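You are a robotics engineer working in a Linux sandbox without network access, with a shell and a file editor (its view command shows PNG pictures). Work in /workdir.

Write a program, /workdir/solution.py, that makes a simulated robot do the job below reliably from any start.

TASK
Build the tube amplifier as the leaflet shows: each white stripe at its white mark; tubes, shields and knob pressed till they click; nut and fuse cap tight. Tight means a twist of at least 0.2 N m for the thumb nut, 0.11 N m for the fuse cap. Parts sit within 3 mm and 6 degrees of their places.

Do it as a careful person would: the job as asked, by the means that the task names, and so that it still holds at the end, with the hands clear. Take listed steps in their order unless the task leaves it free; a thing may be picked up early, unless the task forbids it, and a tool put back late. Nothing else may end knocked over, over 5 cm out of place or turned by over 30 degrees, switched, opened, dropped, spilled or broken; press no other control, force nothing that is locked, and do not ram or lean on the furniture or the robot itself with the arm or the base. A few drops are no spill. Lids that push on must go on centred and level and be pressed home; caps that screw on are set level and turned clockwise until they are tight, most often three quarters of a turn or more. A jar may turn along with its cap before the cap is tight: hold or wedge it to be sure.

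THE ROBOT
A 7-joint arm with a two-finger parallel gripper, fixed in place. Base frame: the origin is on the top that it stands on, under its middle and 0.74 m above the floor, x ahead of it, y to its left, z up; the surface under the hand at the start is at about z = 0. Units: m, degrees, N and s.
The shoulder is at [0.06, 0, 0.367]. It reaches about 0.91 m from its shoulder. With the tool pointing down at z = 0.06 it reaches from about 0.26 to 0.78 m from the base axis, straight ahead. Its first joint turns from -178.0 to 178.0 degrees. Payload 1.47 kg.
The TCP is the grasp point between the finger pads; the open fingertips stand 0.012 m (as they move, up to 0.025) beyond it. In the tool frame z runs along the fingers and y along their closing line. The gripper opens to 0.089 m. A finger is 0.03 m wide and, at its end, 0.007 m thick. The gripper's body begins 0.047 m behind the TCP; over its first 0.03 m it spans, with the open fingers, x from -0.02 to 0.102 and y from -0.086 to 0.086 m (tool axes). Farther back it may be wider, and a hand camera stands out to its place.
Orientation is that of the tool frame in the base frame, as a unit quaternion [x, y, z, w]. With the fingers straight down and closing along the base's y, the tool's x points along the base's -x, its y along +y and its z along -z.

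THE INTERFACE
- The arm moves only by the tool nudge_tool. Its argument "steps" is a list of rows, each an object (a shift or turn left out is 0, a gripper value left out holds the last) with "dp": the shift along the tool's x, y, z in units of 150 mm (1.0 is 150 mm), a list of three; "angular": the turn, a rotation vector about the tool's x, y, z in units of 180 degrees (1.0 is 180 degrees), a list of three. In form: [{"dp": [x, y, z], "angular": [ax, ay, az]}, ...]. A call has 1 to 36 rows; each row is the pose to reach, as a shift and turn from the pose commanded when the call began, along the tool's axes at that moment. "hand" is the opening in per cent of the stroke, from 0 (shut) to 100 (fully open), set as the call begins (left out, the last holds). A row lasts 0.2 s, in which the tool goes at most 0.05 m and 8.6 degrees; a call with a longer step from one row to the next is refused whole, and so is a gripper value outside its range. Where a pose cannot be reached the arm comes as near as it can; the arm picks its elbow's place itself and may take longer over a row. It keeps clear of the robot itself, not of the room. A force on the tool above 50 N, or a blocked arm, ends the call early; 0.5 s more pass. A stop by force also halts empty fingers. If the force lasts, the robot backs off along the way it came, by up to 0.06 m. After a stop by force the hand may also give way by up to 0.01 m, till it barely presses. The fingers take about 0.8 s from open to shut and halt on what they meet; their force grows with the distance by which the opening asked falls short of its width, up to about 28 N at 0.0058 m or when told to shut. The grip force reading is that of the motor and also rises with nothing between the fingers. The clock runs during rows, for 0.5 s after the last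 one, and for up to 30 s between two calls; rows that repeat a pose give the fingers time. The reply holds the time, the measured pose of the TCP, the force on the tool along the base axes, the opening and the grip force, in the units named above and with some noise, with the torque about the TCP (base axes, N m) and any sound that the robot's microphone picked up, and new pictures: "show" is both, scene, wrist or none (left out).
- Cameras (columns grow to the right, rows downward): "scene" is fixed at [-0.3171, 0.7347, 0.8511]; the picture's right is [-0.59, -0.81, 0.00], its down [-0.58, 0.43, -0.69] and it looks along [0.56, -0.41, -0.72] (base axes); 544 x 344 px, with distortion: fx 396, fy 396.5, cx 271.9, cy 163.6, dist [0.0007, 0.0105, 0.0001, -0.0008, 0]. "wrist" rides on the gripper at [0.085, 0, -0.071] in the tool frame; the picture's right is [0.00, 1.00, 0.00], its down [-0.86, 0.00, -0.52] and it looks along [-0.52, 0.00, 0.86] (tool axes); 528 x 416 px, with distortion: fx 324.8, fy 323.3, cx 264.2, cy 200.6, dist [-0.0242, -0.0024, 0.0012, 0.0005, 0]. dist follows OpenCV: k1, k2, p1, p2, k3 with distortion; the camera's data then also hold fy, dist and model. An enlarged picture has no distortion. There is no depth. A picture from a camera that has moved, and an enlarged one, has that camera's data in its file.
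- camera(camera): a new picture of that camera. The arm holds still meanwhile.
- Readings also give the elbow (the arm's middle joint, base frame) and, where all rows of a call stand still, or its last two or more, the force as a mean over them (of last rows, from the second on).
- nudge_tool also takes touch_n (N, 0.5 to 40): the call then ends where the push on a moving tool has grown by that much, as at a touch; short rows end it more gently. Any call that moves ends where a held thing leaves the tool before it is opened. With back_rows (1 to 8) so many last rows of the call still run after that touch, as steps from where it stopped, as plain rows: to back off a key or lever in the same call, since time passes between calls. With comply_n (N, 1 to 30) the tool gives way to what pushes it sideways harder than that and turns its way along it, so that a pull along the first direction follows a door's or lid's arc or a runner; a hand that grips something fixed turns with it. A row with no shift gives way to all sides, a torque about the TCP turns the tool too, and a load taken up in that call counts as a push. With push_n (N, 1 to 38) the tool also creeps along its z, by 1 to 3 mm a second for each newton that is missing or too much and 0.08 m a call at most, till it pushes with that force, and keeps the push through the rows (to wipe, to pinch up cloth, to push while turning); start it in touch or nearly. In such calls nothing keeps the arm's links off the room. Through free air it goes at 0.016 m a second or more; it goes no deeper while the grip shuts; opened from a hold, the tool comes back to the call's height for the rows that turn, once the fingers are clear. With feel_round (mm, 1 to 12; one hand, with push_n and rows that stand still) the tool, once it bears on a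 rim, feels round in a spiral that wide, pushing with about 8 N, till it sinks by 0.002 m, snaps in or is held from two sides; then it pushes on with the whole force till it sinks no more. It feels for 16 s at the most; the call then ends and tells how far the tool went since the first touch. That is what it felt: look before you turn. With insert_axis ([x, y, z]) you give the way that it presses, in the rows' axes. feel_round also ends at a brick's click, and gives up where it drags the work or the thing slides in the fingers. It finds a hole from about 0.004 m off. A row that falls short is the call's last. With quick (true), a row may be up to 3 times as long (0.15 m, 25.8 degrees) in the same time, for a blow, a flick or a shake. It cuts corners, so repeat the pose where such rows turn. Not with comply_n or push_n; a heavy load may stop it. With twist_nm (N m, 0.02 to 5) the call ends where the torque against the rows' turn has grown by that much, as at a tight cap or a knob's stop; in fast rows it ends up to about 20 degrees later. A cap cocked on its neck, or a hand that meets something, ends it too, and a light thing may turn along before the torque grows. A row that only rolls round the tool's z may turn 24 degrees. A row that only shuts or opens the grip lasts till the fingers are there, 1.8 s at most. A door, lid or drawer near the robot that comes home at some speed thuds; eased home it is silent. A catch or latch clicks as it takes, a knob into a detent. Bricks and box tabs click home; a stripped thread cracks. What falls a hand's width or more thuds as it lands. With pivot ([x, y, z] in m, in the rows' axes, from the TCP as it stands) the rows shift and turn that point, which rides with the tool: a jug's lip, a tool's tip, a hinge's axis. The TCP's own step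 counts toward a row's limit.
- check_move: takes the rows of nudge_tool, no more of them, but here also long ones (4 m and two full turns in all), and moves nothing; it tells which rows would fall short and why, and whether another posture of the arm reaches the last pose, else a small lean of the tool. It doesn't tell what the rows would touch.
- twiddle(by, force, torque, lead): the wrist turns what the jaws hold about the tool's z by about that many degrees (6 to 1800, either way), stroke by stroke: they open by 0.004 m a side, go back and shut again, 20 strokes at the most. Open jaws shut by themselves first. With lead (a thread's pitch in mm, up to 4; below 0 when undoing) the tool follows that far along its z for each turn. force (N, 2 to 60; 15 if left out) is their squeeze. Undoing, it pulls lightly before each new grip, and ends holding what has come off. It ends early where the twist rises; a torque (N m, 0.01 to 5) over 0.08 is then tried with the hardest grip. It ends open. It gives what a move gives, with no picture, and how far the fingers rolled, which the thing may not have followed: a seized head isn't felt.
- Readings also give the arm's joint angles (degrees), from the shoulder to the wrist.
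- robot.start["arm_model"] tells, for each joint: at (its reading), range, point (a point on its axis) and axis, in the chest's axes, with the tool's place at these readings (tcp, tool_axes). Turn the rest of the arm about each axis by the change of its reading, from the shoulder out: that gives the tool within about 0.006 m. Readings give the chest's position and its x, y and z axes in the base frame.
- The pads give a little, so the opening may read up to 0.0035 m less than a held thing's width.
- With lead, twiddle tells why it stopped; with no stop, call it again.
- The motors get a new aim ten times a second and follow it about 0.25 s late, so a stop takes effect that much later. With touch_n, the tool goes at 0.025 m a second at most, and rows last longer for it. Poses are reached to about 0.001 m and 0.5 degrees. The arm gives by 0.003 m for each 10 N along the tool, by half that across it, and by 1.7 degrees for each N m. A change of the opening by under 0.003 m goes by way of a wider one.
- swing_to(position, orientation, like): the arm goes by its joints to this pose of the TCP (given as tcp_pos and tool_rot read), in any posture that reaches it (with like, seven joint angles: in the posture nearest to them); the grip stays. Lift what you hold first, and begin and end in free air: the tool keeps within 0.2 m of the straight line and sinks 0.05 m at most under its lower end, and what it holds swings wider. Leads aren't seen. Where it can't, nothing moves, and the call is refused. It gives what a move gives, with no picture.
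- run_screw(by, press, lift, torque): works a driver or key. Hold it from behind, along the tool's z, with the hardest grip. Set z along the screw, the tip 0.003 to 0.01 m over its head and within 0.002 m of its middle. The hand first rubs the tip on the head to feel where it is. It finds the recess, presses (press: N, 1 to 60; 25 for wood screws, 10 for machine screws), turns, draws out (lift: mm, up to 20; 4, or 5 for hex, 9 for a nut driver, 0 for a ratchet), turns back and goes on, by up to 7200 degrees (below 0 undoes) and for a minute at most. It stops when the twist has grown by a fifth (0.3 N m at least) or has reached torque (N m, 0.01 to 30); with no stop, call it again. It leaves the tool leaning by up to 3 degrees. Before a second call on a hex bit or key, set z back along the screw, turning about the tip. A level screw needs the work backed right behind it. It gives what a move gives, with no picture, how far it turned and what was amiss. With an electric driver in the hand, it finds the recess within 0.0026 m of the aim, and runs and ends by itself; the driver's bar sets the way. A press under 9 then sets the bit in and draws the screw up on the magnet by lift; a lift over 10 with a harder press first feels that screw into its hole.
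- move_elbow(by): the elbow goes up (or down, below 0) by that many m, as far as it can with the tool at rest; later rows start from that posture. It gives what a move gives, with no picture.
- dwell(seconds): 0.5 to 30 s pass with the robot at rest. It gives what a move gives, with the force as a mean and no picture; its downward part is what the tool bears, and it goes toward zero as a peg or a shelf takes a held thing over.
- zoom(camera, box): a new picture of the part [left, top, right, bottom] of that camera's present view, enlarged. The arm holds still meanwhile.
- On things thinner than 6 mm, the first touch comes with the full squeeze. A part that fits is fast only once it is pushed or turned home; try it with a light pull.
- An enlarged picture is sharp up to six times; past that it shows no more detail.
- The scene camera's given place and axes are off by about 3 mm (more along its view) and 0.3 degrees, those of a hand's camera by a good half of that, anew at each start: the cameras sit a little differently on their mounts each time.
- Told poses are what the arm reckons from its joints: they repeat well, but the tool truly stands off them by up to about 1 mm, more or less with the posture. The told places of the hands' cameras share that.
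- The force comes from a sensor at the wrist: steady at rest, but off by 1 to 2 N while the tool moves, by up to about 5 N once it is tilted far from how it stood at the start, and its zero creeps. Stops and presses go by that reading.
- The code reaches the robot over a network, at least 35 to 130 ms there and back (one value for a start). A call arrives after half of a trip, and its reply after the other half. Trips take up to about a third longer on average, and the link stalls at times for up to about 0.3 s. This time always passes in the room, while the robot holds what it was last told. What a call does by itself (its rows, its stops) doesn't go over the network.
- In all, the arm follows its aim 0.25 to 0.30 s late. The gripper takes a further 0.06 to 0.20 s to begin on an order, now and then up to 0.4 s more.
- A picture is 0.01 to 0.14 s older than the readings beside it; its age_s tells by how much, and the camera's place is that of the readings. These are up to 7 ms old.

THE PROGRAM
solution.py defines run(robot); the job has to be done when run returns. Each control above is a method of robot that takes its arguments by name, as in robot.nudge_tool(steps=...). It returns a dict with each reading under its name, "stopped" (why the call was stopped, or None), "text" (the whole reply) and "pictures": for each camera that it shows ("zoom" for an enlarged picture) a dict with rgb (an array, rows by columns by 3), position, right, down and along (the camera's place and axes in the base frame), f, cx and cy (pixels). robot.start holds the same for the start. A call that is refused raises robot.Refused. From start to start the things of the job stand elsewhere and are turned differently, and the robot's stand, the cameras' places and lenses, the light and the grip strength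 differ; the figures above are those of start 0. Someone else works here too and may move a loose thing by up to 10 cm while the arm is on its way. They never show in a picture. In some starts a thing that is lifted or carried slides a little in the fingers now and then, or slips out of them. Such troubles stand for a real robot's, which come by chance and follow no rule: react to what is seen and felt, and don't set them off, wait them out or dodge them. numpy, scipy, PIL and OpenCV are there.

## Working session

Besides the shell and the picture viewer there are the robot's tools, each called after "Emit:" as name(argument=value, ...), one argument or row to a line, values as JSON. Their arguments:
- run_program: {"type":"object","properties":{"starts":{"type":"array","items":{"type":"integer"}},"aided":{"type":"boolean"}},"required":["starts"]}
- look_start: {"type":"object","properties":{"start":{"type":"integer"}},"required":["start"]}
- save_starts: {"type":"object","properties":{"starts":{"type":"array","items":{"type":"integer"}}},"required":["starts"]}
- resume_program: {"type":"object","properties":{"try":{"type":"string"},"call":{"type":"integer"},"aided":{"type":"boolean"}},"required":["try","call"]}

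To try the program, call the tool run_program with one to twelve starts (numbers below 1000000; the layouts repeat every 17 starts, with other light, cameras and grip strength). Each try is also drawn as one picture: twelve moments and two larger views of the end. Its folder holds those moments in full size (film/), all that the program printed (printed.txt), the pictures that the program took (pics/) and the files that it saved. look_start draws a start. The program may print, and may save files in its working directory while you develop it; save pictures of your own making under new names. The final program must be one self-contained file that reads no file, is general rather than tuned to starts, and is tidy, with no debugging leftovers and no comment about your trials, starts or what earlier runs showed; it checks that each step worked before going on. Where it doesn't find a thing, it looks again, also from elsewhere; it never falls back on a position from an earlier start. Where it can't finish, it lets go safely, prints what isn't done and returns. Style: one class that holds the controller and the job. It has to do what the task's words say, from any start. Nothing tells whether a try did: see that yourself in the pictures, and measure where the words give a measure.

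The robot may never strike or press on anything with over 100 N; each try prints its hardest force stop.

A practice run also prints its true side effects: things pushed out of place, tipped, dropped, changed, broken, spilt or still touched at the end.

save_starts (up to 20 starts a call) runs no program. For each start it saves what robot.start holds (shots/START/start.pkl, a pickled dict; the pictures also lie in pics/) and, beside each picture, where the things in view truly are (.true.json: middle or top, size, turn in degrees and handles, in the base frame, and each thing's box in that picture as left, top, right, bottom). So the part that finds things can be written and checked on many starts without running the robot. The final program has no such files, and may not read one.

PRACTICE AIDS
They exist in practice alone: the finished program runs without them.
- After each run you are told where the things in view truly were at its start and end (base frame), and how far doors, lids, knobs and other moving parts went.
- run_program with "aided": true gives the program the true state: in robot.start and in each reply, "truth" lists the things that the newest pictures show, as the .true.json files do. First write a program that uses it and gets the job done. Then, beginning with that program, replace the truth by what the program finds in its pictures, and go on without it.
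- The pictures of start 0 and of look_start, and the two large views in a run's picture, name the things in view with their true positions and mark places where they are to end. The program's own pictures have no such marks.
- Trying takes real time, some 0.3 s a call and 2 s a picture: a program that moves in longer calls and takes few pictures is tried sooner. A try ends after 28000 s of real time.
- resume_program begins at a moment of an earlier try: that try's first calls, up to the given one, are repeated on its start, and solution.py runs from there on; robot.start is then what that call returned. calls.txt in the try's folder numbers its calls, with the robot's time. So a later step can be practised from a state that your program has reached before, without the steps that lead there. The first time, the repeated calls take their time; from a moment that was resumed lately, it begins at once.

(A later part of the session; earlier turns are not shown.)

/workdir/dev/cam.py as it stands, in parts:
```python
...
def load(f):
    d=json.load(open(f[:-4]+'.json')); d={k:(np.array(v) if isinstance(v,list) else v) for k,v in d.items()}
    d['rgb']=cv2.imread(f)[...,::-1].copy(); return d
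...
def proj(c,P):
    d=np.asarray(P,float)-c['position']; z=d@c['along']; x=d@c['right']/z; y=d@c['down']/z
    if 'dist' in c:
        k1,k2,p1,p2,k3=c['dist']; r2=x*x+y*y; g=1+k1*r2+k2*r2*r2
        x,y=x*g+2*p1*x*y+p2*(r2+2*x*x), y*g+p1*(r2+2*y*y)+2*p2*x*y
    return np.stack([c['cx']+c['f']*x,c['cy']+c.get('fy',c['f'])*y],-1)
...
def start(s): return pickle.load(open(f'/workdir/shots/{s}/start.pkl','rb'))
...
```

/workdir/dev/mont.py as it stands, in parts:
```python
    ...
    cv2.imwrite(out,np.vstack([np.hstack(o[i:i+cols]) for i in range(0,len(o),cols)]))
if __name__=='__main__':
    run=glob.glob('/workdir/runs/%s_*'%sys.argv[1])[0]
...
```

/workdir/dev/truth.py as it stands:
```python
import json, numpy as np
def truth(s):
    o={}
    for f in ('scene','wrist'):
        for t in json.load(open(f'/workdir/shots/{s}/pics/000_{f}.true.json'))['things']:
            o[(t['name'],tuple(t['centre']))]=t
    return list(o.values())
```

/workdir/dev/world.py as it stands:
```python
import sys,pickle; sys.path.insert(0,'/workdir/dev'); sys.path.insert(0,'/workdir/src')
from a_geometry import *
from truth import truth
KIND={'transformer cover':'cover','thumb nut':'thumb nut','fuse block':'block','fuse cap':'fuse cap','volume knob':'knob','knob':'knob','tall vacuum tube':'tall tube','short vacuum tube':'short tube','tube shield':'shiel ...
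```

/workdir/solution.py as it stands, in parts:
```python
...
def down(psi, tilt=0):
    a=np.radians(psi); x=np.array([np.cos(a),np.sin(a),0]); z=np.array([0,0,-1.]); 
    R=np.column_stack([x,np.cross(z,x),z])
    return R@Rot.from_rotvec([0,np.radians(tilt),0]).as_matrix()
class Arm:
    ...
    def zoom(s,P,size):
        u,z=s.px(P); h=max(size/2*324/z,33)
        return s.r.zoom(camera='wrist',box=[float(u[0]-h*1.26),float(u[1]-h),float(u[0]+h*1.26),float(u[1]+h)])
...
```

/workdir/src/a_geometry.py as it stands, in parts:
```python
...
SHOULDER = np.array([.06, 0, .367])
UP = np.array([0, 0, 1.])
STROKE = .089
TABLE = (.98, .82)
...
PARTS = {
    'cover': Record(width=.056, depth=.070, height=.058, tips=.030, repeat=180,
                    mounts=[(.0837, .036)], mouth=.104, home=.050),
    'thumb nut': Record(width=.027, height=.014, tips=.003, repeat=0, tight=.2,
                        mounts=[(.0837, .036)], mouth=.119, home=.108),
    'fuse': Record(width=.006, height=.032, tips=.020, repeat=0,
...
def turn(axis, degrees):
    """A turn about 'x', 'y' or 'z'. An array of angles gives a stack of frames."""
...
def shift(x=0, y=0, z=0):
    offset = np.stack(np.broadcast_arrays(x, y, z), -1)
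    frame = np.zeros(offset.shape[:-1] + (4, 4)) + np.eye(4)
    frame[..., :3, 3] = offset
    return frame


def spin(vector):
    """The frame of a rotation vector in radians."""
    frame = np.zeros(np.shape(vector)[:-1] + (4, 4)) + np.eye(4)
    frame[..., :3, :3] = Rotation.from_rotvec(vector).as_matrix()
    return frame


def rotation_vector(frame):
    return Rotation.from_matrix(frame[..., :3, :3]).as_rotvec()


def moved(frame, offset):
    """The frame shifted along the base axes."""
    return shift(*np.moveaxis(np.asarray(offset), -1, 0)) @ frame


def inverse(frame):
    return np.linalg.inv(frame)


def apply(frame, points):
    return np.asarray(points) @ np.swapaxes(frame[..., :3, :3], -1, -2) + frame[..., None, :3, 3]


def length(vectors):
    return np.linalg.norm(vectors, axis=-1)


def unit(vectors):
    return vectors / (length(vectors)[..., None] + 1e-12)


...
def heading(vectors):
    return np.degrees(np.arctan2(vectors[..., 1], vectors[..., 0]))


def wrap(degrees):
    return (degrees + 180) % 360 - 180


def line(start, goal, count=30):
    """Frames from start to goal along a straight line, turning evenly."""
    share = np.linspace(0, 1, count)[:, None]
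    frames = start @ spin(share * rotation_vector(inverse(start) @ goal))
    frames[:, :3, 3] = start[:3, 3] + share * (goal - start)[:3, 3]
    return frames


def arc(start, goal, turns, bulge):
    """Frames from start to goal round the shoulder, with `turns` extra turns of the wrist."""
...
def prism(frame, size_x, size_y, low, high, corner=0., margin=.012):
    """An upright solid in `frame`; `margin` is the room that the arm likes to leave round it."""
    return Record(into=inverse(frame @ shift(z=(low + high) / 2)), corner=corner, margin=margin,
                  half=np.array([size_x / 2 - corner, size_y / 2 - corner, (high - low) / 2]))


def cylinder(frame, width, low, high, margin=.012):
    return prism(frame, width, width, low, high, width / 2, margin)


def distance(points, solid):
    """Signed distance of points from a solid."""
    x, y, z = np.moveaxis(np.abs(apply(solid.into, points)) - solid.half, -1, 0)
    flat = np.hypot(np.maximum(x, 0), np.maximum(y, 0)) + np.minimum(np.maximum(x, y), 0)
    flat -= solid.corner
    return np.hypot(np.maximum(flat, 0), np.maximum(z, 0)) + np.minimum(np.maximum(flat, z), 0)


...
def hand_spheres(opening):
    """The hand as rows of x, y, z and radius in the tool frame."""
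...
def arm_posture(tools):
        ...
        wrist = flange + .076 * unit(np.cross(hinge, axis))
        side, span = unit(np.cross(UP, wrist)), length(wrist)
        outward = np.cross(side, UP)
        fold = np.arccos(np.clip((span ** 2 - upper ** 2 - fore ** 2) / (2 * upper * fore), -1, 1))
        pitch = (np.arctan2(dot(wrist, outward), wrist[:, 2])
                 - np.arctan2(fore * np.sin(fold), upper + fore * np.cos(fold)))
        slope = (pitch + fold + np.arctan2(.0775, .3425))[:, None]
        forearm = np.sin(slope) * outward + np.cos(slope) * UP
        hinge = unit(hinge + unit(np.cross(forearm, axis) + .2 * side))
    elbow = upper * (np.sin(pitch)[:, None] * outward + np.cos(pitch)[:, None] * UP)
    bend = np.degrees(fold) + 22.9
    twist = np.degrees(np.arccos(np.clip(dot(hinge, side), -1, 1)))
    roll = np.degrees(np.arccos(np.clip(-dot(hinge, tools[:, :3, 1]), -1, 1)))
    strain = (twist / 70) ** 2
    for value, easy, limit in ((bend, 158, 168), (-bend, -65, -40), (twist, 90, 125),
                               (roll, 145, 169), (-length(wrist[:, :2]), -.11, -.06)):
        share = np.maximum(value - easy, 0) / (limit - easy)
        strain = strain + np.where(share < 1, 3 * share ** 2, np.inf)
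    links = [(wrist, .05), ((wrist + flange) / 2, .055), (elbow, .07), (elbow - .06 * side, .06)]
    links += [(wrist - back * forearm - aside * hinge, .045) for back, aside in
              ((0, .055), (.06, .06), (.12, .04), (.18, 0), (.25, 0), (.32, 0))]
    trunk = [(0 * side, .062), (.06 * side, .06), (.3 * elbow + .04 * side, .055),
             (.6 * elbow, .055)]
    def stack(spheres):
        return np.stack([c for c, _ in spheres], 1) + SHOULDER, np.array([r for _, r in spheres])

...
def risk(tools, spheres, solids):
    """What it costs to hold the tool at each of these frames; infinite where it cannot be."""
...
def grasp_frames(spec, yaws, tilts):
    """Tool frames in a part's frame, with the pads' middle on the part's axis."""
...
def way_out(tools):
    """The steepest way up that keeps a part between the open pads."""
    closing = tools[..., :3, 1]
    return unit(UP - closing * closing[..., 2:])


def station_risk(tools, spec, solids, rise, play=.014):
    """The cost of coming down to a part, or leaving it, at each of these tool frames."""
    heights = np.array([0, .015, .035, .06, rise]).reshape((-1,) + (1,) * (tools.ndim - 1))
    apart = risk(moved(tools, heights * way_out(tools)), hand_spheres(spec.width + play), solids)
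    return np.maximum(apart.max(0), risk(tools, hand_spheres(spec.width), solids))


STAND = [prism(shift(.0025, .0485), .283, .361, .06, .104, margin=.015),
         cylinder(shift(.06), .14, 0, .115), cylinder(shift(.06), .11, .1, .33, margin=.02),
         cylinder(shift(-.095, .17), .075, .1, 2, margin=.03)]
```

```bash
cd /workdir; python3 - <<'E'
s=open('src/a_geometry.py').read()
s=s.replace("np.cross(forearm, axis) + .2 * side","np.cross(forearm, axis) + .45 * side")
s=s.replace("((bend, 158, 168), (-bend, -65, -40), (twist, 90, 125),","((bend, 162, 177), (-bend, -65, -40), (twist, 80, 115),")
open('src/a_geometry.py','w').write(s)
E
cat > dev/t4.py <<'E'
import sys; sys.path.insert(0,'/workdir/dev')
from world import *
from cam import start,proj
# table with known size
out={}
for k in range(17):
    c=start(k)['pictures']['scene']; T=truth(k); C=[t for t in T if 'chassis' in t['name']][0]
    rgb=cv2.GaussianBlur(c['rgb'].astype(np.float32),(0,0),1)
    warm=rgb[...,0]+rgb[...,1]-2*rgb[...,2]
    g=np.arange(-.7,.7,.004); X,Y=np.meshgrid(g,g); best=None
    for a in np.arange(-35,36,1.):
        F=shift(*C['centre'][:2])@turn('z',C['yaw']+a); P=apply(F,np.stack([X,Y,0*X],-1).reshape(-1,3)).reshape(*X.shape,3)
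        u=proj(c,P).astype(np.float32)
        m=cv2.remap(warm,u[...,0],u[...,1],cv2.INTER_LINEAR,borderValue=np.nan)
        px=np.nan_to_num(m[:,:-4]-m[:,4:]).clip(-30,30).sum(0); py=np.nan_to_num(m[:-4]-m[4:]).clip(-30,30).sum(1); gg=g[2:-2]
        nx,ny=round(.98/.004),round(.82/.004)
        sx=px[nx:]-px[:-nx]; sy=py[ny:]-py[:-ny]
        if best is None or sx.max()+sy.max()>best[0]: best=(sx.max()+sy.max(),F@shift(gg[nx+sx.argmax()]-.49,gg[ny+sy.argmax()]-.41))
    F=best[1]; rel=lambda p:apply(inverse(F),[[p[0],p[1],0]])[0,:2].round(3)
    L=[t for t in T if 'leaflet' in t['name']]
    print(k,heading(F[:3,0]).round(),'chassis',rel(C['centre']),'robot',rel([.06,0]),'leaf',rel(L[0]['centre']) if L else None, np.max([rel(t['centre']) for t in T if 'leaf' not in t['name']],0),np.min([rel(t['centre']) for t in T if 'leaf' not in t['name']],0))
    out[k]=F
pickle.dump(out,open('dev/tables.pkl','wb'))
E
python3 dev/t4.py; python3 - <<'E'
import sys; sys.path.insert(0,'/workdir/dev')
from world import *
for k in range(17):
    print(k,[(t['name'],t['centre'],t['foot_top_z']) for t in truth(k) if t['name']=='fuse'], sorted(t['name'][:9] for t in truth(k)))
E
```

```text
0 -90.0 chassis [ 0.022 -0.034] robot [ 0.206 -0.207] leaf [-0.003  0.278] [0.445 0.19 ] [-0.425 -0.135]
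1 -135.0 chassis [-0.006 -0.026] robot [ 0.172 -0.227] leaf [-0.097  0.218] [0.317 0.193] [-0.425 -0.196]
2 -135.0 chassis [ 0.022 -0.018] robot [ 0.065 -0.217] leaf [-0.059  0.287] [0.235 0.141] [-0.433 -0.139]
3 -134.0 chassis [ 0.002 -0.01 ] robot [ 0.065 -0.226] leaf [-0.012  0.288] [0.329 0.225] [-0.437 -0.184]
4 -90.0 chassis [ 0.03  -0.006] robot [ 0.115 -0.201] leaf [-0.069  0.255] [0.399 0.186] [-0.409 -0.092]
5 -135.0 chassis [0.058 0.046] robot [ 0.176 -0.211] leaf [-0.02   0.291] [0.407 0.175] [-0.434 -0.17 ]
6 -135.0 chassis [ 0.05 -0.01] robot [ 0.169 -0.224] leaf [0.027 0.224] [0.407 0.194] [-0.365 -0.106]
7 -90.0 chassis [-0.006  0.014] robot [ 0.054 -0.196] leaf [-0.026  0.303] [0.39  0.173] [-0.424 -0.178]
8 -135.0 chassis [ 0.03  -0.046] robot [ 0.164 -0.229] leaf None [0.356 0.221] [-0.401 -0.112]
9 -135.0 chassis [ 0.014 -0.018] robot [ 0.059 -0.227] leaf [0.038 0.278] [0.284 0.232] [-0.41  -0.174]
10 179.0 chassis [ 0.018 -0.034] robot [-0.011 -0.273] leaf None [0.322 0.207] [-0.421 -0.166]
11 -89.0 chassis [ 0.026 -0.03 ] robot [ 0.21  -0.212] leaf None [0.307 0.192] [-0.452 -0.17 ]
12 -135.0 chassis [0.002 0.062] robot [ 0.173 -0.169] leaf [-0.026  0.294] [0.399 0.297] [-0.407 -0.135]
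13 -135.0 chassis [-0.002 -0.03 ] robot [ 0.107 -0.221] leaf [-0.03   0.295] [0.401 0.205] [-0.455 -0.081]
14 -135.0 chassis [-0.01   0.026] robot [ 0.102 -0.235] leaf [-0.038  0.275] [0.39  0.186] [-0.456 -0.217]
15 -45.0 chassis [0.03  0.034] robot [-0.039 -0.225] leaf [0.033 0.289] [0.339 0.178] [-0.418 -0.017]
16 -90.0 chassis [-0.034  0.002] robot [ 0.261 -0.155] leaf None [0.426 0.141] [-0.381 -0.133]
0 [] ['amplifier', 'amplifier', 'fuse cap', 'leaflet', 'short vac', 'short vac', 'tall vacu', 'tall vacu', 'thumb nut', 'transform', 'tube hold', 'tube shie', 'tube shie']
1 [] ['amplifier', 'amplifier', 'fuse bloc', 'fuse cap', 'leaflet', 'short vac', 'short vac', 'tall vacu', 'tall vacu', 'transform', 'tube hold', 'tube shie', 'tube shie']
2 [] ['amplifier', 'fuse cap', 'leaflet', 'short vac', 'short vac', 'tall vacu', 'tall vacu', 'thumb nut', 'transform', 'tube hold', 'tube shie', 'tube shie']
3 [] ['amplifier', 'amplifier', 'fuse bloc', 'fuse cap', 'leaflet', 'short vac', 'short vac', 'tall vacu', 'tall vacu', 'thumb nut', 'transform', 'tube shie', 'tube shie']
4 [] ['amplifier', 'amplifier', 'fuse bloc', 'fuse cap', 'leaflet', 'short vac', 'short vac', 'tall vacu', 'tall vacu', 'thumb nut', 'transform', 'tube hold', 'tube shie', 'tube shie']
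5 [] ['amplifier', 'amplifier', 'fuse cap', 'leaflet', 'short vac', 'short vac', 'tall vacu', 'tall vacu', 'thumb nut', 'transform', 'tube hold', 'tube shie', 'tube shie']
6 [] ['amplifier', 'amplifier', 'fuse cap', 'leaflet', 'short vac', 'short vac', 'tall vacu', 'tall vacu', 'thumb nut', 'transform', 'tube hold', 'tube shie', 'tube shie']
7 [] ['amplifier', 'amplifier', 'fuse bloc', 'fuse cap', 'leaflet', 'short vac', 'short vac', 'tall vacu', 'tall vacu', 'transform', 'tube shie', 'tube shie']
8 [] ['amplifier', 'amplifier', 'fuse cap', 'short vac', 'short vac', 'tall vacu', 'tall vacu', 'thumb nut', 'transform', 'tube hold', 'tube shie', 'tube shie']
9 [] ['amplifier', 'fuse cap', 'leaflet', 'short vac', 'short vac', 'tall vacu', 'tall vacu', 'thumb nut', 'transform', 'tube hold', 'tube shie', 'tube shie']
10 [] ['amplifier', 'amplifier', 'fuse cap', 'short vac', 'short vac', 'tall vacu', 'tall vacu', 'thumb nut', 'transform', 'tube hold', 'tube shie', 'tube shie']
11 [] ['amplifier', 'fuse cap', 'short vac', 'short vac', 'tall vacu', 'tall vacu', 'thumb nut', 'transform', 'tube hold', 'tube shie', 'tube shie']
12 [] ['amplifier', 'amplifier', 'fuse bloc', 'fuse cap', 'leaflet', 'short vac', 'short vac', 'tall vacu', 'tall vacu', 'thumb nut', 'transform', 'tube shie', 'tube shie']
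13 [] ['amplifier', 'fuse bloc', 'fuse cap', 'leaflet', 'short vac', 'short vac', 'tall vacu', 'tall vacu', 'thumb nut', 'transform', 'tube shie', 'tube shie']
14 [] ['amplifier', 'amplifier', 'fuse cap', 'leaflet', 'short vac', 'short vac', 'tall vacu', 'tall vacu', 'thumb nut', 'transform', 'tube hold', 'tube shie', 'tube shie']
15 [('fuse', [0.482, -0.005, 0.016], [0.0, 0.032])] ['amplifier', 'fuse', 'fuse bloc', 'fuse cap', 'leaflet', 'short vac', 'short vac', 'tall vacu', 'tall vacu', 'thumb nut', 'tube shie', 'tube shie']
16 [] ['amplifier', 'amplifier', 'fuse cap', 'short vac', 'short vac', 'tall vacu', 'tall vacu', 'thumb nut', 'transform', 'tube hold', 'tube shie', 'tube shie']
```

```bash
cd /workdir; cat > src/b_vision.py <<'E'


# ---------------------------------------------------------------- pictures

CAMERA = shift(.085, 0, -.071) @ turn('y', -31.17) @ turn('z', 90)


def project(view, points):
    """Pixel places of points, and their depths."""
    x, y, depth = np.moveaxis(apply(view.into, points), -1, 0)
    depth = np.maximum(depth, 1e-3)
    return np.stack([x, y], -1) / depth[..., None] * view.focal + view.centre, depth


def sample(image, pixels, outside=0.):
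    """The image's values at these pixel places."""
    flat = pixels.reshape(-1, 2).astype(np.float32)
    grid = np.resize(flat, (len(flat) // 1000 + 1, 1000, 2))
    values = cv2.remap(image, grid, None, cv2.INTER_LINEAR, borderValue=(outside,) * 4)
    values = values.reshape((-1,) + image.shape[2:])[:len(flat)]
    return values.reshape(pixels.shape[:-1] + image.shape[2:])


def make_view(picture):
    """A picture without distortion, with its camera's frame."""
    focal = np.array([picture['f'], picture.get('fy', picture['f'])])
    centre = np.array([picture['cx'], picture['cy']])
    rgb = np.asarray(picture['rgb'], np.float32)
    if picture.get('dist') is not None:
        matrix = np.array([[focal[0], 0, centre[0]], [0, focal[1], centre[1]], [0, 0, 1]])
        rgb = cv2.undistort(rgb, matrix, np.array(picture['dist'], float))
    frame = shift(*picture['position'])
    frame[:3, :3] = Rotation.from_matrix(
        np.column_stack([picture[key] for key in ('right', 'down', 'along')])).as_matrix()
    return Record(rgb=rgb, told=frame, frame=frame, into=inverse(frame), focal=focal,
                  centre=centre, size=np.array(rgb.shape[1::-1]), hand=[])


def blocked(points, eye, solids):
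    """Which points are hidden from the eye."""
    steps = np.geomspace(.002, .3, 36)[:, None, None]
    way = eye - points
    rays = points + np.minimum(steps, length(way)[:, None] - .03) * unit(way)
    hidden = np.zeros(len(points), bool)
    for solid in solids:
        hidden |= (distance(rays, solid) < -.0005).any(0)
    return hidden


def find_table(views, chassis):
    """The frame of the table top, which carries the chassis near its middle."""
    step = .005
    ticks = np.arange(-120, 121) * step
    grid = np.stack([*np.meshgrid(ticks, ticks), np.zeros((len(ticks),) * 2)], -1)
    warmth = [cv2.GaussianBlur(view.rgb @ np.float32([1, 1, -2]), (0, 0), 1) for view in views]
    best = (-np.inf, None)
    for yaw in range(-36, 37):
        frame, profiles = chassis @ turn('z', yaw), np.zeros((2, len(ticks) - 4))
        for view, image in zip(views, warmth):
            top = sample(image, project(view, apply(frame, grid))[0], np.nan)
            for profile, part in zip(profiles, (top, top.T)):
                profile += np.nan_to_num(part[:, :-4] - part[:, 4:]).clip(-30, 30).sum(0)
        score, middle = 0, []
        for profile, size in zip(profiles, TABLE):
            span = round(size / step)
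            centres = ticks[2:-2 - span] + size / 2
            fit = np.where(np.abs(centres) < .1, profile[span:] - profile[:-span], -np.inf)
            score += fit.max()
            middle.append(centres[fit.argmax()])
        best = max(best, (score, frame @ shift(*middle)), key=lambda entry: entry[0])
    return best[1]
E
cat > src/c_builder.py <<'E'


# ---------------------------------------------------------------- the controller and the job

class AmplifierBuilder:
    """Holds what is known of the table, drives the arm and works through the leaflet."""

    def __init__(self, robot):
        self.robot = robot
        self.chassis = self.table = self.leaflet = None
        self.loose, self.fitted = [], []
        self.held = self.grip = None
        self.clicked = False
        self.correction = np.eye(4)
        self.read(robot.start)

    # ------------------------------------------------------------ the arm

    def read(self, reply):
        self.reply = reply
        self.tool = shift(*reply['tcp_pos'])
        self.tool[:3, :3] = Rotation.from_quat(reply['tool_rot']).as_matrix()
        self.clicked |= any(text.startswith('heard') and 'snap' in text
                            for text in reply['text'].splitlines())

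    @staticmethod
    def rows(origin, frames):
        return [{'dp': (step[:3, 3] / .15).tolist(),
                 'angular': (rotation_vector(step) / np.pi).tolist()}
                for step in inverse(origin) @ frames]

    @staticmethod
    def pace(path, stride, angle):
        """Frames along the path that lie at most a stride and an angle apart."""
        steps = inverse(path[:-1]) @ path[1:]
        effort = np.maximum(length(steps[:, :3, 3]) / stride,
                            np.degrees(length(rotation_vector(steps))) / angle) + 1e-9
        total = np.r_[0, np.cumsum(effort)]
        places = np.interp(np.linspace(0, total[-1], int(total[-1]) + 2)[1:], total,
                           np.arange(len(path)))
        index = np.minimum(places.astype(int), len(steps) - 1)
        share = (places - index)[:, None]
        return (path[index] @ shift(*(share * steps[index, :3, 3]).T)
                @ spin(share * rotation_vector(steps[index])))

    def follow(self, path, stride=.04, angle=8, **options):
        """Move along a path that begins at the tool. Returns why it stopped, or None."""
        frames, origin = self.pace(path, stride, angle), self.tool
        for batch in np.array_split(frames, (len(frames) + 35) // 36):
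            self.read(self.robot.nudge_tool(steps=self.rows(origin, batch), **options))
            origin = batch[-1]
            if self.held and self.reply['opening'] < .3 * PARTS[self.held.kind].width:
                self.held = None
                raise RuntimeError('it slipped out of the fingers')
            if self.reply['stopped']:
                return self.reply['stopped']
        return None

    def move(self, goal, stride=.03, **options):
        return self.follow(line(self.tool, goal, 2), stride, **options)

    def miss(self, goal):
        """How far the fingers, or what they hold, are from where this frame would put them."""
        probes = [[0, 0, 0], [0, 0, .06], [.04, 0, 0]]
        return length(apply(goal, probes) - apply(self.tool, probes)).max()

    def settle(self, goal, tolerance=.0005):
        for _ in range(3):
            if self.miss(goal) < tolerance:
                break
            self.move(goal, .02)
        if self.miss(goal) > .004:
            raise RuntimeError('the arm did not get there')

    def fingers(self, opening):
        if opening > 0:
            self.held = None
        share = float(np.clip(100 * opening / STROKE, 0, 100))
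        self.read(self.robot.nudge_tool(steps=[{}], hand=share))

    # ------------------------------------------------------------ the surroundings

    @staticmethod
    def solid_of(thing):
        if thing.kind in ('block', 'holder'):
            size, height = {'block': (.044, .014), 'holder': (.124, .018)}[thing.kind]
            return prism(thing.frame, size, size, 0, height, margin=.004)
        spec = PARTS[thing.kind]
        if thing.kind == 'cover':
            return prism(thing.frame, spec.width, spec.depth, 0, spec.height)
        return cylinder(thing.frame, spec.width, 0, spec.height)

    def surroundings(self, without=None):
        solids = STAND + [self.solid_of(thing) for thing in self.loose + self.fitted
                          if thing is not without]
        solids += [prism(self.table, *TABLE, -.1, 0, margin=.002),
                   prism(self.table @ shift(x=TABLE[0] / 2 + .51), 1, 3, -1, 2, margin=.025),
                   prism(self.table @ shift(y=TABLE[1] / 2 + .51), 3, 1, -1, 2, margin=.025),
                   prism(self.chassis, .294, .164, 0, .051, margin=.003),
                   prism(self.chassis @ shift(.0837, .036), .048, .063, 0, .104, margin=.002),
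                   cylinder(self.chassis @ shift(.0837, .036), .006, 0, .119, margin=.002)]
        if self.leaflet is not None:
            card = self.leaflet @ shift(y=-.094) @ turn('x', -28)
            solids += [prism(card @ shift(y=.01), .42, .02, 0, .3, margin=.02),
                       prism(self.leaflet, .42, .19, 0, .004, margin=.004)]
        return solids

    def spheres(self):
        """The hand as it is now, with what it holds."""
        spheres = hand_spheres(self.reply['opening'])
        if self.held:
            spec = PARTS[self.held.kind]
            radius = np.hypot(spec.width, getattr(spec, 'depth', 0)) / 2
            centres = apply(self.grip, [[0, 0, z] for z in np.linspace(.008, spec.height - .008, 4)])
            spheres = np.vstack([spheres, np.c_[centres, np.full(4, radius)]])
        return spheres

    def route(self, start, goal, spheres):
        """The safest short way: up, round the shoulder and down. None where there is none."""
        solids = [Record(**{**vars(solid), 'margin': .035})
                  for solid in self.surroundings(self.held)]
        ends = risk(np.array([start, goal]), spheres, solids).clip(max=20).max()
        best, lowest = None, np.inf
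        for rise, bulge, turns in itertools.product((0, .04, .08, .13, .19), (0, .08), (0, 1, -1)):
            height = max(start[2, 3], goal[2, 3]) + rise
            above = [moved(end, (height - end[2, 3]) * UP) for end in (start, goal)]
            path = np.concatenate([line(start, above[0], 6), arc(*above, turns, bulge),
                                   line(above[1], goal, 6)])
            effort = 5 * (rise + bulge) + abs(turns)
            if effort >= lowest:
                continue
            away = length(path[:, :3, 3] - start[:3, 3]) > .02
            away |= length(path[:, :3, 0] - start[:3, 0]) > .2
            cost = effort + max(risk(path, spheres, solids)[away].max(initial=0) - ends, 0)
            if cost < lowest:
                best, lowest = path, cost
        return best

    def reachable(self, path):
        """Whether the arm itself says that it can follow the path from where it is."""
        frames = self.pace(np.concatenate([self.tool[None], path]), .04, 8)
        frames = frames[np.linspace(0, len(frames) - 1, min(len(frames), 36)).round().astype(int)]
        try:
            answer = self.robot.check_move(steps=self.rows(self.tool, frames))
        except self.robot.Refused:
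            return True
        return 'would fall short' not in answer['text']

    def travel(self, goal):
        path = self.route(self.tool, goal, self.spheres())
        if path is None or self.follow(path) or self.miss(goal) > .015:
            raise RuntimeError('the way is not free')

    # ------------------------------------------------------------ looking

    def picture(self, camera='wrist', point=None, size=None):
        """A whole picture, or one enlarged to show `size` round a point."""
        if point is None:
            reply = self.robot.camera(camera=camera)
        else:
            lens = Record(**{**vars(self.lens), 'into': inverse(self.tool @ CAMERA)})
            pixel, depth = project(lens, [point])
            half = lens.size / 2 * np.clip(size / depth * lens.focal[0] / lens.size[1], 1 / 6, .99)
            middle = np.clip(pixel[0], half + .1, lens.size - half - .1)
            reply = self.robot.zoom(camera=camera, box=[*map(float, middle - half),
                                                        *map(float, middle + half)])
        view = make_view(reply['pictures'][camera if point is None else 'zoom'])
        if camera == 'wrist':
            view.frame = view.told @ self.correction
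            view.into = inverse(view.frame)
        return view

    def look_at(self, point, reach, slants=(22, 32), side=None, spread=40, without=None):
        """Bring the hand camera to a free place from which it sees the point.

        The camera stands `reach` away, toward the heading `side` where one is given.
        """
        yaw, slant, lean = map(np.ravel, np.meshgrid(np.arange(0, 360, 15.), slants,
                                                     (-25, -12, 0, 12, 25, 40)))
        outward = turn('z', heading(point - SHOULDER))
        tools = outward @ turn('y', -lean) @ inverse(outward) @ turn('z', yaw) @ turn('x', 180)
        sights = (turn('z', yaw) @ turn('y', slant))[:, :3, 2]
        eyes = point + reach * sights
        tools = moved(tools, eyes - (tools @ CAMERA)[:, :3, 3])
        seen = apply(inverse(tools @ CAMERA), [point])[:, 0]
        off_axis = np.degrees(np.arccos(unit(seen)[:, 2]))
        solids = [Record(**{**vars(solid), 'margin': .03}) for solid in self.surroundings()]
        cost = risk(tools, self.spheres(), solids) + (off_axis / 20) ** 2 + (lean / 40) ** 2
        cost += np.degrees(length(rotation_vector(inverse(self.tool) @ tools))) / 120
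        cost[(off_axis > 26) | (seen[:, 1] > .3 * seen[:, 2])] = np.inf
        if side is not None:
            cost += 3 * (wrap(yaw - side) / spread) ** 2
        covers = self.surroundings(without)
        for index in np.argsort(cost)[:40]:
            if np.isfinite(cost[index]) and not blocked(point[None], eyes[index], covers)[0]:
                path = self.route(self.tool, tools[index], self.spheres())
                if path is not None and self.reachable(path):
                    return not self.follow(path)
        return False

    # ------------------------------------------------------------ taking and placing

    def plans(self, part, targets, repeat):
        """Ways to take the part to one of the target frames, the best first."""
        spec, solids = PARTS[part.kind], self.surroundings(part)
        upright = part.frame[2, 2] > .7
        yaws = np.arange(0, 360, 90 if part.kind == 'cover' else 10)
        tilts = np.array([0, 8, -8, 16, -16, 25, -25, 35, -35] if upright else
                         [45, -45, 55, -55, 65, -65, 78, -78, 90, -90])
        grasps = grasp_frames(spec, yaws, tilts)
        taking = station_risk(part.frame @ grasps, spec, solids, .09) + (tilts / 16) ** 2 * upright
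        if not upright:
            taking += 12 * (part.frame @ grasps)[..., 2, 1] ** 2 + (tilts / 70) ** 2
        useful = np.isfinite(taking).any(0)
        grasps, taking = grasps[:, useful], taking[:, useful]
        rise = spec.mouth - spec.home + .06 if upright else .09
        placing = np.array([station_risk(target @ grasps, spec, solids, rise)
                            for target in targets])
        fits = (yaws[:, None] - yaws) % (repeat or 10) == 0
        costs = np.where(fits[..., None], taking[:, None] + placing[:, None], np.inf)
        while costs.size and np.isfinite(costs.min()):
            which, first, second, tilt = np.unravel_index(costs.argmin(), costs.shape)
            yield Record(grasp=grasps[first, tilt], rise=rise, cost=costs.min(),
                         turn=turn('z', yaws[second] - yaws[first]), which=which)
            alike = [np.abs(wrap(yaws - yaws[index])) < 25 for index in (first, second)]
            costs[which, alike[0][:, None] & alike[1], tilt] = np.inf

    def choose(self, part, targets, repeat):
        """The best plan that the arm can follow from where it is."""
        spheres = hand_spheres(PARTS[part.kind].width + .014)
        for plan in itertools.islice(self.plans(part, targets, repeat), 25):
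            take = part.frame @ plan.grasp
            place = targets[plan.which] @ plan.turn @ plan.grasp
            over = moved(take, .09 * way_out(take)), moved(place, plan.rise * UP)
            there, across = self.route(self.tool, over[0], spheres), self.route(*over, spheres)
            if there is None or across is None:
                continue
            if self.reachable(np.concatenate([there, [take], across, [place]])):
                return plan
        raise RuntimeError('no way to reach it')

    def take(self, part, targets, repeat):
        """Pick the part up for one of the targets. Returns the plan."""
        spec = PARTS[part.kind]
        self.fingers(spec.width + .016)
        for _ in range(4):
            plan, before = self.choose(part, targets, repeat), part.frame
            take = part.frame @ plan.grasp
            self.travel(moved(take, .09 * way_out(take)))
            self.check_place(part)
            if np.abs(part.frame - before)[:3] @ [.02, .02, .05, 1] @ np.ones(3) < .01:
                break
        else:
            raise RuntimeError('it does not keep still')
        take = part.frame @ plan.grasp
        out = way_out(take)
        overlap = spec.height - spec.tips if part.frame[2, 2] > .7 else spec.width
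        self.move(moved(take, (overlap + .01) * out))
        self.settle(moved(take, (overlap + .006) * out), .001)
        if self.move(take, .005, touch_n=5) and self.miss(take) > .003:
            raise RuntimeError('the fingers met something')
        self.settle(take, .001)
        self.fingers(0)
        if not -.0055 < self.reply['opening'] - spec.width < .003 or self.reply['opening'] < .002:
            raise RuntimeError('the fingers did not close on it')
        self.held, self.grip = part, inverse(self.tool) @ part.frame
        self.grip[1, 3] -= apply(self.grip, [inverse(self.grip)[:3, 3] * UP])[0, 1]
        self.move(moved(self.tool, .02 * out), .008)
        self.move(moved(take, .09 * out))
        return plan

    def let_go(self, play=.012):
        """Open the fingers a little and draw them up and away."""
        self.fingers(self.reply['opening'] + play)
        self.move(moved(self.tool, .07 * way_out(self.tool)), .02)

    def stand_up(self, part):
        """Set a lying part upright on a free spot of the table."""
        ticks = np.arange(-.4, .41, .04)
        spots = apply(self.table, [[x, .8 * y, 0] for x in ticks for y in ticks])
        room = np.min([distance(spots + .012 * UP, solid) for solid in self.surroundings(part)
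                       if distance(spots + .012 * UP, solid).max() > .1], 0)
        room = np.minimum(room, distance(spots + .08 * UP, STAND[0]))
        radius = length((spots - SHOULDER)[:, :2])
        worth = np.minimum(room, .12) - 2 * np.maximum(np.abs(radius - .4) - .1, 0)
        targets = []
        while len(targets) < 6 and worth.max() > .04:
            spot = spots[worth.argmax()]
            targets.append(shift(*spot))
            worth[length(spots - spot) < .09] = 0
        plan = self.take(part, targets, 0)
        target = targets[plan.which] @ plan.turn
        self.travel(moved(target, plan.rise * UP) @ inverse(self.grip))
        self.check_grip()
        rest = target @ inverse(self.grip)
        self.move(moved(rest, .01 * UP))
        self.settle(moved(rest, .005 * UP))
        self.move(moved(rest, -.006 * UP), .001, touch_n=2.5)
        part.frame = shift(*(self.tool @ self.grip)[:2, 3])
        self.let_go(.016)

    def height_over(self, target):
        """How far the held part's foot is above the target."""
        return (self.tool @ self.grip)[2, 3] - target[2, 3]

    def downward(self):
        return (-UP @ self.tool[:3, :3]).tolist()

    def insert(self, part, target):
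        """Lower the held part into its mount, feeling for the opening where it catches."""
        spec = PARTS[part.kind]
        mouth = spec.mouth - spec.home
        home = target @ inverse(self.grip)
        self.move(moved(home, (mouth + .012) * UP))
        self.settle(moved(home, (mouth + .006) * UP))
        self.settle(moved(home, (mouth + .003) * UP))
        self.clicked = False
        for _ in range(3):
            left = self.height_over(target)
            self.move(moved(self.tool, -(left + .002) * UP), .002 if left < .03 else .004, touch_n=4)
            if self.clicked or self.height_over(target) < .002 or hasattr(spec, 'tight'):
                return
            self.read(self.robot.nudge_tool(steps=[{}] * 3, push_n=8, feel_round=3,
                                            insert_axis=self.downward()))
            if self.clicked or self.height_over(target) < .002:
                return
        raise RuntimeError('it does not go in')

    def screw(self, part, target):
        """Turn the held nut or cap clockwise, stroke by stroke, until it is tight."""
        spec, solids = PARTS[part.kind], self.surroundings(part)
        axis = shift(*target[:2, 3])
        yaws = np.arange(0, 361, 5.)
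        low = moved(self.tool, -self.height_over(target) * UP)

        def free_turn(sense):
            tools = axis @ turn('z', sense * yaws) @ inverse(axis) @ np.array([[self.tool], [low]])
            costs = risk(tools, hand_spheres(spec.width + .008), solids).max(0)
            return yaws[np.argmax(np.r_[costs[1:] > max(5, costs[0] + 1), True])]

        def rolled(angle, sink=0.):
            share = np.linspace(0, 1, 40)
            return (shift(z=-sink * share) @ axis @ turn('z', angle * share) @ inverse(axis)
                    @ self.tool)

        ahead, back = free_turn(-1), free_turn(1)
        stroke, turned = ahead, 0
        while turned < 3600:
            self.move(moved(self.tool, -.0012 * UP))
            stopped = self.follow(rolled(-stroke, stroke / 360 * .001), twist_nm=1.2 * spec.tight)
            turned += stroke
            if stopped:
                return
            self.fingers(spec.width + .008)
            stroke = ahead + back
            self.follow(rolled(stroke))
            self.fingers(0)
        raise RuntimeError('it does not get tight')

    def mount_frame(self, kind, mount):
        spec = PARTS[kind]
        return self.chassis @ shift(*mount, spec.home) @ turn('z', getattr(spec, 'mark', 0))

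    def fit(self, kind, mount):
        spec = PARTS[kind]
        part = self.locate(kind)
        if part.frame[2, 2] < .7:
            self.stand_up(part)
            self.inspect(part)
        plan = self.take(part, [self.mount_frame(kind, mount)], spec.repeat)
        self.travel(moved(self.mount_frame(kind, mount) @ plan.turn, plan.rise * UP)
                    @ inverse(self.grip))
        self.check_grip()
        self.check_chassis(mount)
        target = self.mount_frame(kind, mount) @ plan.turn
        self.insert(part, target)
        if hasattr(spec, 'tight'):
            self.screw(part, target)
        self.let_go()
        part.frame = target
        self.loose.remove(part)
        self.fitted.append(part)

    def build(self):
        self.survey()
        for kind, spec in PARTS.items():
            for mount in spec.mounts:
                try:
                    self.fit(kind, mount)
                except RuntimeError as trouble:
                    print(f'{kind}: {trouble}')
                    if self.held:
                        return
                    self.move(moved(self.tool, .08 * UP))


def run(robot):
    AmplifierBuilder(robot).build()
E
cat > src/z_log.py <<'E'


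# ===== development harness =====
import pickle, time
class Logged:
    def __init__(s, robot):
        s.r = robot; s.Refused = robot.Refused; s.start = robot.start; s.n = 0; s.truth = robot.start.get('truth', []); s.pics = []; s.owner = None
    def __getattr__(s, name):
        def call(**k):
            import inspect
            who = '/'.join([f.function for f in inspect.stack(0)[1:7] if f.function not in ('follow', 'call', 'build', 'run', 'picture', '<module>', '_run_code', 'run_path', '_run_module_code', 'move')][:3][::-1])
            s.n += 1
            try: r = getattr(s.r, name)(**k)
            except s.Refused as e:
                print(s.n, who, name, 'REFUSED', str(e)[:200]); raise
            extra = [l[:170] for l in r['text'].split('\n') if l and not l.startswith(('time_s', 'tcp_pos', 'tool_rot', 'contact_force', 'moment', 'opening', 'finger_force', 'joint', 'elbow', 'chest', 'stops so', 'truth', 'mean f', 'pic'))]
            if name in ('camera', 'zoom'):
                s.truth = r.get('truth', []); o = s.owner
                p = list(r['pictures'].values())[0]
                s.pics.append(dict(n=s.n, who=who, pic={a: b for a, b in p.items() if a != 'rgb'}, camera=k['camera'], truth=s.truth, tool=o.tool.copy(), opening=o.reply['opening'], held=o.held and o.held.kind, grip=o.grip, q=o.reply['joint angles'],
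                                   subject=getattr(o, 'subject', None), state=pickle.dumps(dict(chassis=o.chassis, table=o.table, leaflet=o.leaflet, loose=o.loose, fitted=o.fitted, correction=o.correction))))
                print(s.n, who, name)
            elif name == 'check_move':
                print(s.n, who, 'check', extra)
            else:
                print(s.n, who, len(k.get('steps', [])), {a: (round(b, 2) if isinstance(b, float) else b) for a, b in k.items() if a not in ('steps', 'insert_axis')} or '', 't%.0f' % r['time_s'], 'p', *np.round(np.array(r['tcp_pos']) * 1000, 1), 'F', *r['contact_force'], 'Mz', r['moment'][2], 'o%.1f' % (1000 * r['opening']), 'q', *np.round(r['joint angles']).astype(int), extra or '')
            return r
        return call
    def save(s):
        pickle.dump(s.pics, open('pics.pkl', 'wb'))
def run(robot):
    np.set_printoptions(precision=4, suppress=True, linewidth=200)
    log = Logged(robot)
    b = globals().get('Dev', AmplifierBuilder)(log); log.owner = b
    try: b.build()
    finally:
        log.save(); print('cpu', time.process_time(), 'calls', log.n, 'pics', len(log.pics), 'robot time', b.reply['time_s'])
E
cat > src/y_aided.py <<'E'


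KIND={'transformer cover':'cover','thumb nut':'thumb nut','fuse block':'block','fuse':'fuse','fuse cap':'fuse cap','amplifier knob':'knob','tall vacuum tube':'tall tube','short vacuum tube':'short tube','tube shield':'shield','tube holder':'holder'}
def true_frame(t):
    k=KIND.get(t['name']); c=np.array(t['centre'])
    if k in PARTS and t['tilt']>45:
        return shift(*c)@turn('z',t['yaw']-90)@turn('y',t['tilt'])@shift(z=-PARTS[k].height/2)
    mark=getattr(PARTS.get(k),'mark',0)
    return shift(c[0],c[1],max(t['foot_top_z'][0],0))@turn('z',t['yaw']+mark)
def middle(thing):
    return apply(thing.frame,[[0,0,PARTS[thing.kind].height/2 if thing.kind in PARTS else .01]])[0]
class Dev(AmplifierBuilder):
    def absorb(s):
        for t in s.robot.truth:
            if t['name']=='amplifier chassis': s.chassis=shift(*t['centre'][:2])@turn('z',t['yaw']); continue
            if t['name']=='leaflet': s.leaflet=true_frame(t); continue
            k=KIND[t['name']]; c=np.array(t['centre'])
            if s.held and s.held.kind==k and length(c-s.tool[:3,3])<.06: continue
            if any(f.kind==k and length(middle(f)-c)<.03 for f in s.fitted): continue
            same=[p for p in s.loose if p.kind==k and p is not s.held]
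            near=min(same,key=lambda p:length(middle(p)-c),default=None)
            count=len(PARTS[k].mounts) if k in PARTS else 1
            have=len([p for p in s.loose+s.fitted if p.kind==k])
            if near is not None and (length(middle(near)-c)<.03 or have>=count):
                if length(middle(near)-c)>.01: print('MOVED',k,middle(near),c)
                near.frame=true_frame(t)
            elif have<count: s.loose.append(Record(kind=k,frame=true_frame(t)))
    def picture(s,*a,**k):
        v=super().picture(*a,**k); s.absorb(); return v
    def survey(s):
        s.lens=make_view(s.robot.start['pictures']['wrist'])
        s.absorb(); views=[make_view(s.robot.start['pictures']['scene'])]
        s.table=find_table(views,s.chassis)
        s.move(moved(s.tool,max(.36-s.tool[2,3],0)*UP),hand=100)
        for x,y in ((0,.03),(-.29,.14),(-.29,-.14),(.28,.14),(.28,-.1)):
            if s.look_at(apply(s.table,[[x,y,.06]])[0],.4,(10,22)): views.append(s.picture())
            else: print('NO VIEW',x,y)
            if y==-.14:
                views.append(s.picture('scene')); s.table=find_table(views,s.chassis)
        s.table=find_table(views,s.chassis)
        print([(p.kind,p.frame[:3,3]) for p in s.loose])
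        s.calibrate()
    def calibrate(s):
        c=apply(s.chassis,[[-.05,.003,.063]])[0]
        for side in (-110,0,110):
            if s.look_at(c,.21,(25,),side=heading(c-SHOULDER)+side): s.picture('wrist',c,.16); s.picture()
    def locate(s,kind):
        c=[p for p in s.loose if p.kind==kind]
        if not c: raise RuntimeError('not found')
        part=max(c,key=lambda p:p.frame[2,2]); print('=====',kind,part.frame[:3,3],'upright' if part.frame[2,2]>.7 else 'lying')
        s.inspect(part); return part
    def inspect(s,part):
        s.subject=part.kind; side=None
        for i in range(3 if 'tube' in part.kind and part.frame[2,2]>.7 else 1):
            if s.look_at(middle(part),.19,side=side,without=part): s.picture('wrist',middle(part),PARTS[part.kind].height*.7+.05)
            else: print('NO LOOK')
            side=heading(s.tool[:3,0])+120
    def check_place(s,part):
        s.picture('wrist',middle(part),PARTS[part.kind].height*.7+.05)
    def check_grip(s):
        s.picture('wrist',apply(s.tool@s.grip,[[0,0,PARTS[s.held.kind].height/2]])[0],PARTS[s.held.kind].height*.8+.04)
        print('grip',[t for t in s.robot.truth if KIND.get(t['name'])==s.held.kind and length(t['centre']-s.tool[:3,3])<.06],apply(s.tool@s.grip,[[0,0,PARTS[s.held.kind].height/2]])[0])
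    def check_chassis(s,mount):
        s.picture()
    def choose(s,part,targets,repeat):
        p=super().choose(part,targets,repeat)
        print('plan cost %.1f tilt %.0f'%(p.cost,np.degrees(np.arccos(-p.grasp[2,2])))); return p
E
cat > dev/mk.sh <<'E'
#!/bin/bash
cd /workdir/src; f="a_geometry.py b_vision.py c_builder.py"; for x in "$@"; do f="$f $x"; done; cat $f > /workdir/solution.py; python3 -m py_compile /workdir/solution.py && wc -l /workdir/solution.py
E
chmod +x dev/mk.sh; dev/mk.sh y_aided.py z_log.py
python3 - <<'E'
import sys; sys.path.insert(0,'/workdir'); sys.path.insert(0,'/workdir/dev')
from solution import *
from cam import start
s=start(0); v=make_view(s['pictures']['wrist']); print(s['pictures']['wrist'].keys())
T=shift(*s['tcp_pos']); T[:3,:3]=Rotation.from_quat(s['tool_rot']).as_matrix()
print((inverse(T)@v.frame).round(4)); print(CAMERA.round(4))
for k in (1,5,12,29):
    s=start(k); v=make_view(s['pictures']['wrist']);T=shift(*s['tcp_pos']); T[:3,:3]=Rotation.from_quat(s['tool_rot']).as_matrix(); print((inverse(T)@v.frame)[:3,2:].T.round(4).tolist(),v.focal,v.centre,v.size)
E
```

```text
828 /workdir/solution.py
dict_keys(['position', 'right', 'down', 'along', 'f', 'cx', 'cy', 'fy', 'dist', 'model', 'age_s', 'rgb'])
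[[ 1.000e-04 -8.567e-01 -5.159e-01  8.650e-02]
 [ 1.000e+00  9.000e-04 -1.300e-03 -1.000e-04]
 [ 1.600e-03 -5.159e-01  8.567e-01 -7.070e-02]
 [ 0.000e+00  0.000e+00  0.000e+00  1.000e+00]]
[[ 0.     -0.8556 -0.5176  0.085 ]
 [ 1.      0.      0.      0.    ]
 [ 0.     -0.5176  0.8556 -0.071 ]
 [ 0.      0.      0.      1.    ]]
[[-0.5172, -0.0006, 0.8558], [0.0849, 0.0019, -0.0706]] [324.8 323.3] [264.2 200.6] [528 416]
[[-0.5171, 0.0011, 0.8559], [0.0836, 0.0006, -0.0705]] [324.8 323.3] [264.2 200.6] [528 416]
[[-0.5177, 0.0, 0.8555], [0.086, -0.0017, -0.0703]] [324.8 323.3] [264.2 200.6] [528 416]
[[-0.516, -0.0004, 0.8566], [0.0857, -0.0017, -0.0704]] [324.8 323.3] [264.2 200.6] [528 416]
```

```bash
cd /workdir; cat > dev/mock.py <<'E'
import sys,io,contextlib,time,copy; sys.path.insert(0,'/workdir'); sys.path.insert(0,'/workdir/dev')
import solution as S
from solution import *
from cam import start
from truth import truth
import pickle,os
class Mock:
    class Refused(Exception): pass
    def __init__(s,k):
        s.start=start(k); s.truth=truth(k)
        if os.path.exists('/workdir/dev/full.pkl'): s.truth=pickle.load(open('/workdir/dev/full.pkl','rb')).get(k,s.truth)
        s.T=shift(*s.start['tcp_pos']); s.T[:3,:3]=Rotation.from_quat(s.start['tool_rot']).as_matrix(); s.o=.089; s.t=0; s.b=None; s.turns=0
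    def rep(s,stopped=None,text=''):
        return dict(tcp_pos=s.T[:3,3].tolist(),tool_rot=Rotation.from_matrix(s.T[:3,:3]).as_quat().tolist(),opening=s.o,stopped=stopped,text=text,time_s=s.t,pictures={**s.start['pictures'],'zoom':s.start['pictures']['wrist']},contact_force=[0,0,0],moment=[0,0,0])
    def nudge_tool(s,steps,hand=None,**k):
        assert 0<len(steps)<=36
        if hand is not None:
            s.o=hand*.00089
            if hand==0: s.o=PARTS[s.b.subject].width
        T0=s.T; prev=np.eye(4)
        for r in steps:
            D=shift(*(np.array(r.get('dp',[0,0,0]))*.15))@spin(np.array(r.get('angular',[0,0,0]))*np.pi)
            e=inverse(prev)@D; assert length(e[:3,3])<.05; prev=D; s.T=T0@D; s.t+=.2
        s.t+=.6
        if 'twist_nm' in k:
            s.turns+=len(steps)*8
            if s.turns>1000: s.turns=0; return s.rep('twist')
        return s.rep()
    def check_move(s,steps): return s.rep(text='ok')
    def camera(s,**k): return s.rep()
    zoom=camera
class M(Dev):
    def absorb(s):
        if s.chassis is None: super().absorb()
    def check_grip(s): pass
    def survey(s):
        S.find_table=lambda v,c: pickle.load(open('/workdir/dev/tables.pkl','rb'))[s.k]
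        super().survey()
        for b in [p for p in s.loose if p.kind=='block']:
            if not any(p.kind=='fuse' for p in s.loose): s.loose.append(Record(kind='fuse',frame=b.frame))
    def build(s):
        s.survey()
        for kind, spec in PARTS.items():
            for mount in spec.mounts:
                try: s.fit(kind, mount)
                except RuntimeError as trouble:
                    print('FAIL',kind,trouble); s.held=None; s.move(moved(s.tool,(.3-s.tool[2,3])*UP))
if __name__=='__main__':
  for k in map(int,sys.argv[1:]):
    r=Mock(k); b=M(r); b.k=k; r.b=b; t=time.time(); f=io.StringIO()
    with contextlib.redirect_stdout(f): b.build()
    L=[l for l in f.getvalue().split('\n')[1:] if not l.startswith('[')]
    txt=' '.join(l.split('[')[0].replace('===== ','| ').replace('plan cost ','').replace(' tilt ','/') for l in L)
    print(k,'%.0fs cpu, %.0f robot'%(time.time()-t,r.t),txt,flush=True)
E
python3 dev/mock.py 0 1 2 3 4 5 6 7 8 > /tmp/m1 2>&1 & python3 dev/mock.py 9 10 11 12 13 14 15 16 > /tmp/m2 2>&1; wait; cat /tmp/m1 /tmp/m2
```

```text
0 7s cpu, 480 robot | cover  2.0/8 | thumb nut  5.4/16 FAIL fuse not found | fuse cap  2.3/16 | knob  9.7/25 | tall tube  0.1/0 | tall tube  2.6/90 2.1/16 | short tube  1.0/8 | short tube  0.0/0 | shield  1.4/8 | shield  2.1/16 
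1 15s cpu, 347 robot | cover  0.6/8 FAIL thumb nut not found | fuse  NO LOOK 4.3/25 | fuse cap  1.7/16 | knob  4.8/16 | tall tube  FAIL tall tube no way to reach it | tall tube  FAIL tall tube no way to reach it | short tube  0.4/8 | short tube  0.0/0 | shield  1.0/8 | shield  1.1/8 
2 115s cpu, 679 robot | cover  1.2/16 | thumb nut  3.9/8 FAIL fuse not found | fuse cap  11.5/25 FAIL knob not found | tall tube  NO LOOK FAIL tall tube no way to reach it | tall tube  NO LOOK FAIL tall tube no way to reach it | short tube  NO LOOK NO LOOK NO LOOK FAIL short tube no way to reach it | short tube  NO LOOK NO LOOK NO LOOK FAIL short tube no way to reach it | shield  NO LOOK FAIL shield no way to reach it | shield  NO LOOK FAIL shield no way to reach it 
Traceback (most recent call last):
  File "/workdir/dev/mock.py", line 51, in <module>
    with contextlib.redirect_stdout(f): b.build()
                                        ~~~~~~~^^
  File "/workdir/dev/mock.py", line 45, in build
    try: s.fit(kind, mount)
         ~~~~~^^^^^^^^^^^^^
  File "/workdir/solution.py", line 707, in fit
    self.loose.remove(part)
    ~~~~~~~~~~~~~~~~~^^^^^^
ValueError: The truth value of an array with more than one element is ambiguous. Use a.any() or a.all()
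Traceback (most recent call last):
  File "/workdir/dev/mock.py", line 51, in <module>
    with contextlib.redirect_stdout(f): b.build()
                                        ~~~~~~~^^
  File "/workdir/dev/mock.py", line 45, in build
    try: s.fit(kind, mount)
         ~~~~~^^^^^^^^^^^^^
  File "/workdir/solution.py", line 707, in fit
    self.loose.remove(part)
    ~~~~~~~~~~~~~~~~~^^^^^^
ValueError: The truth value of an array with more than one element is ambiguous. Use a.any() or a.all()
```

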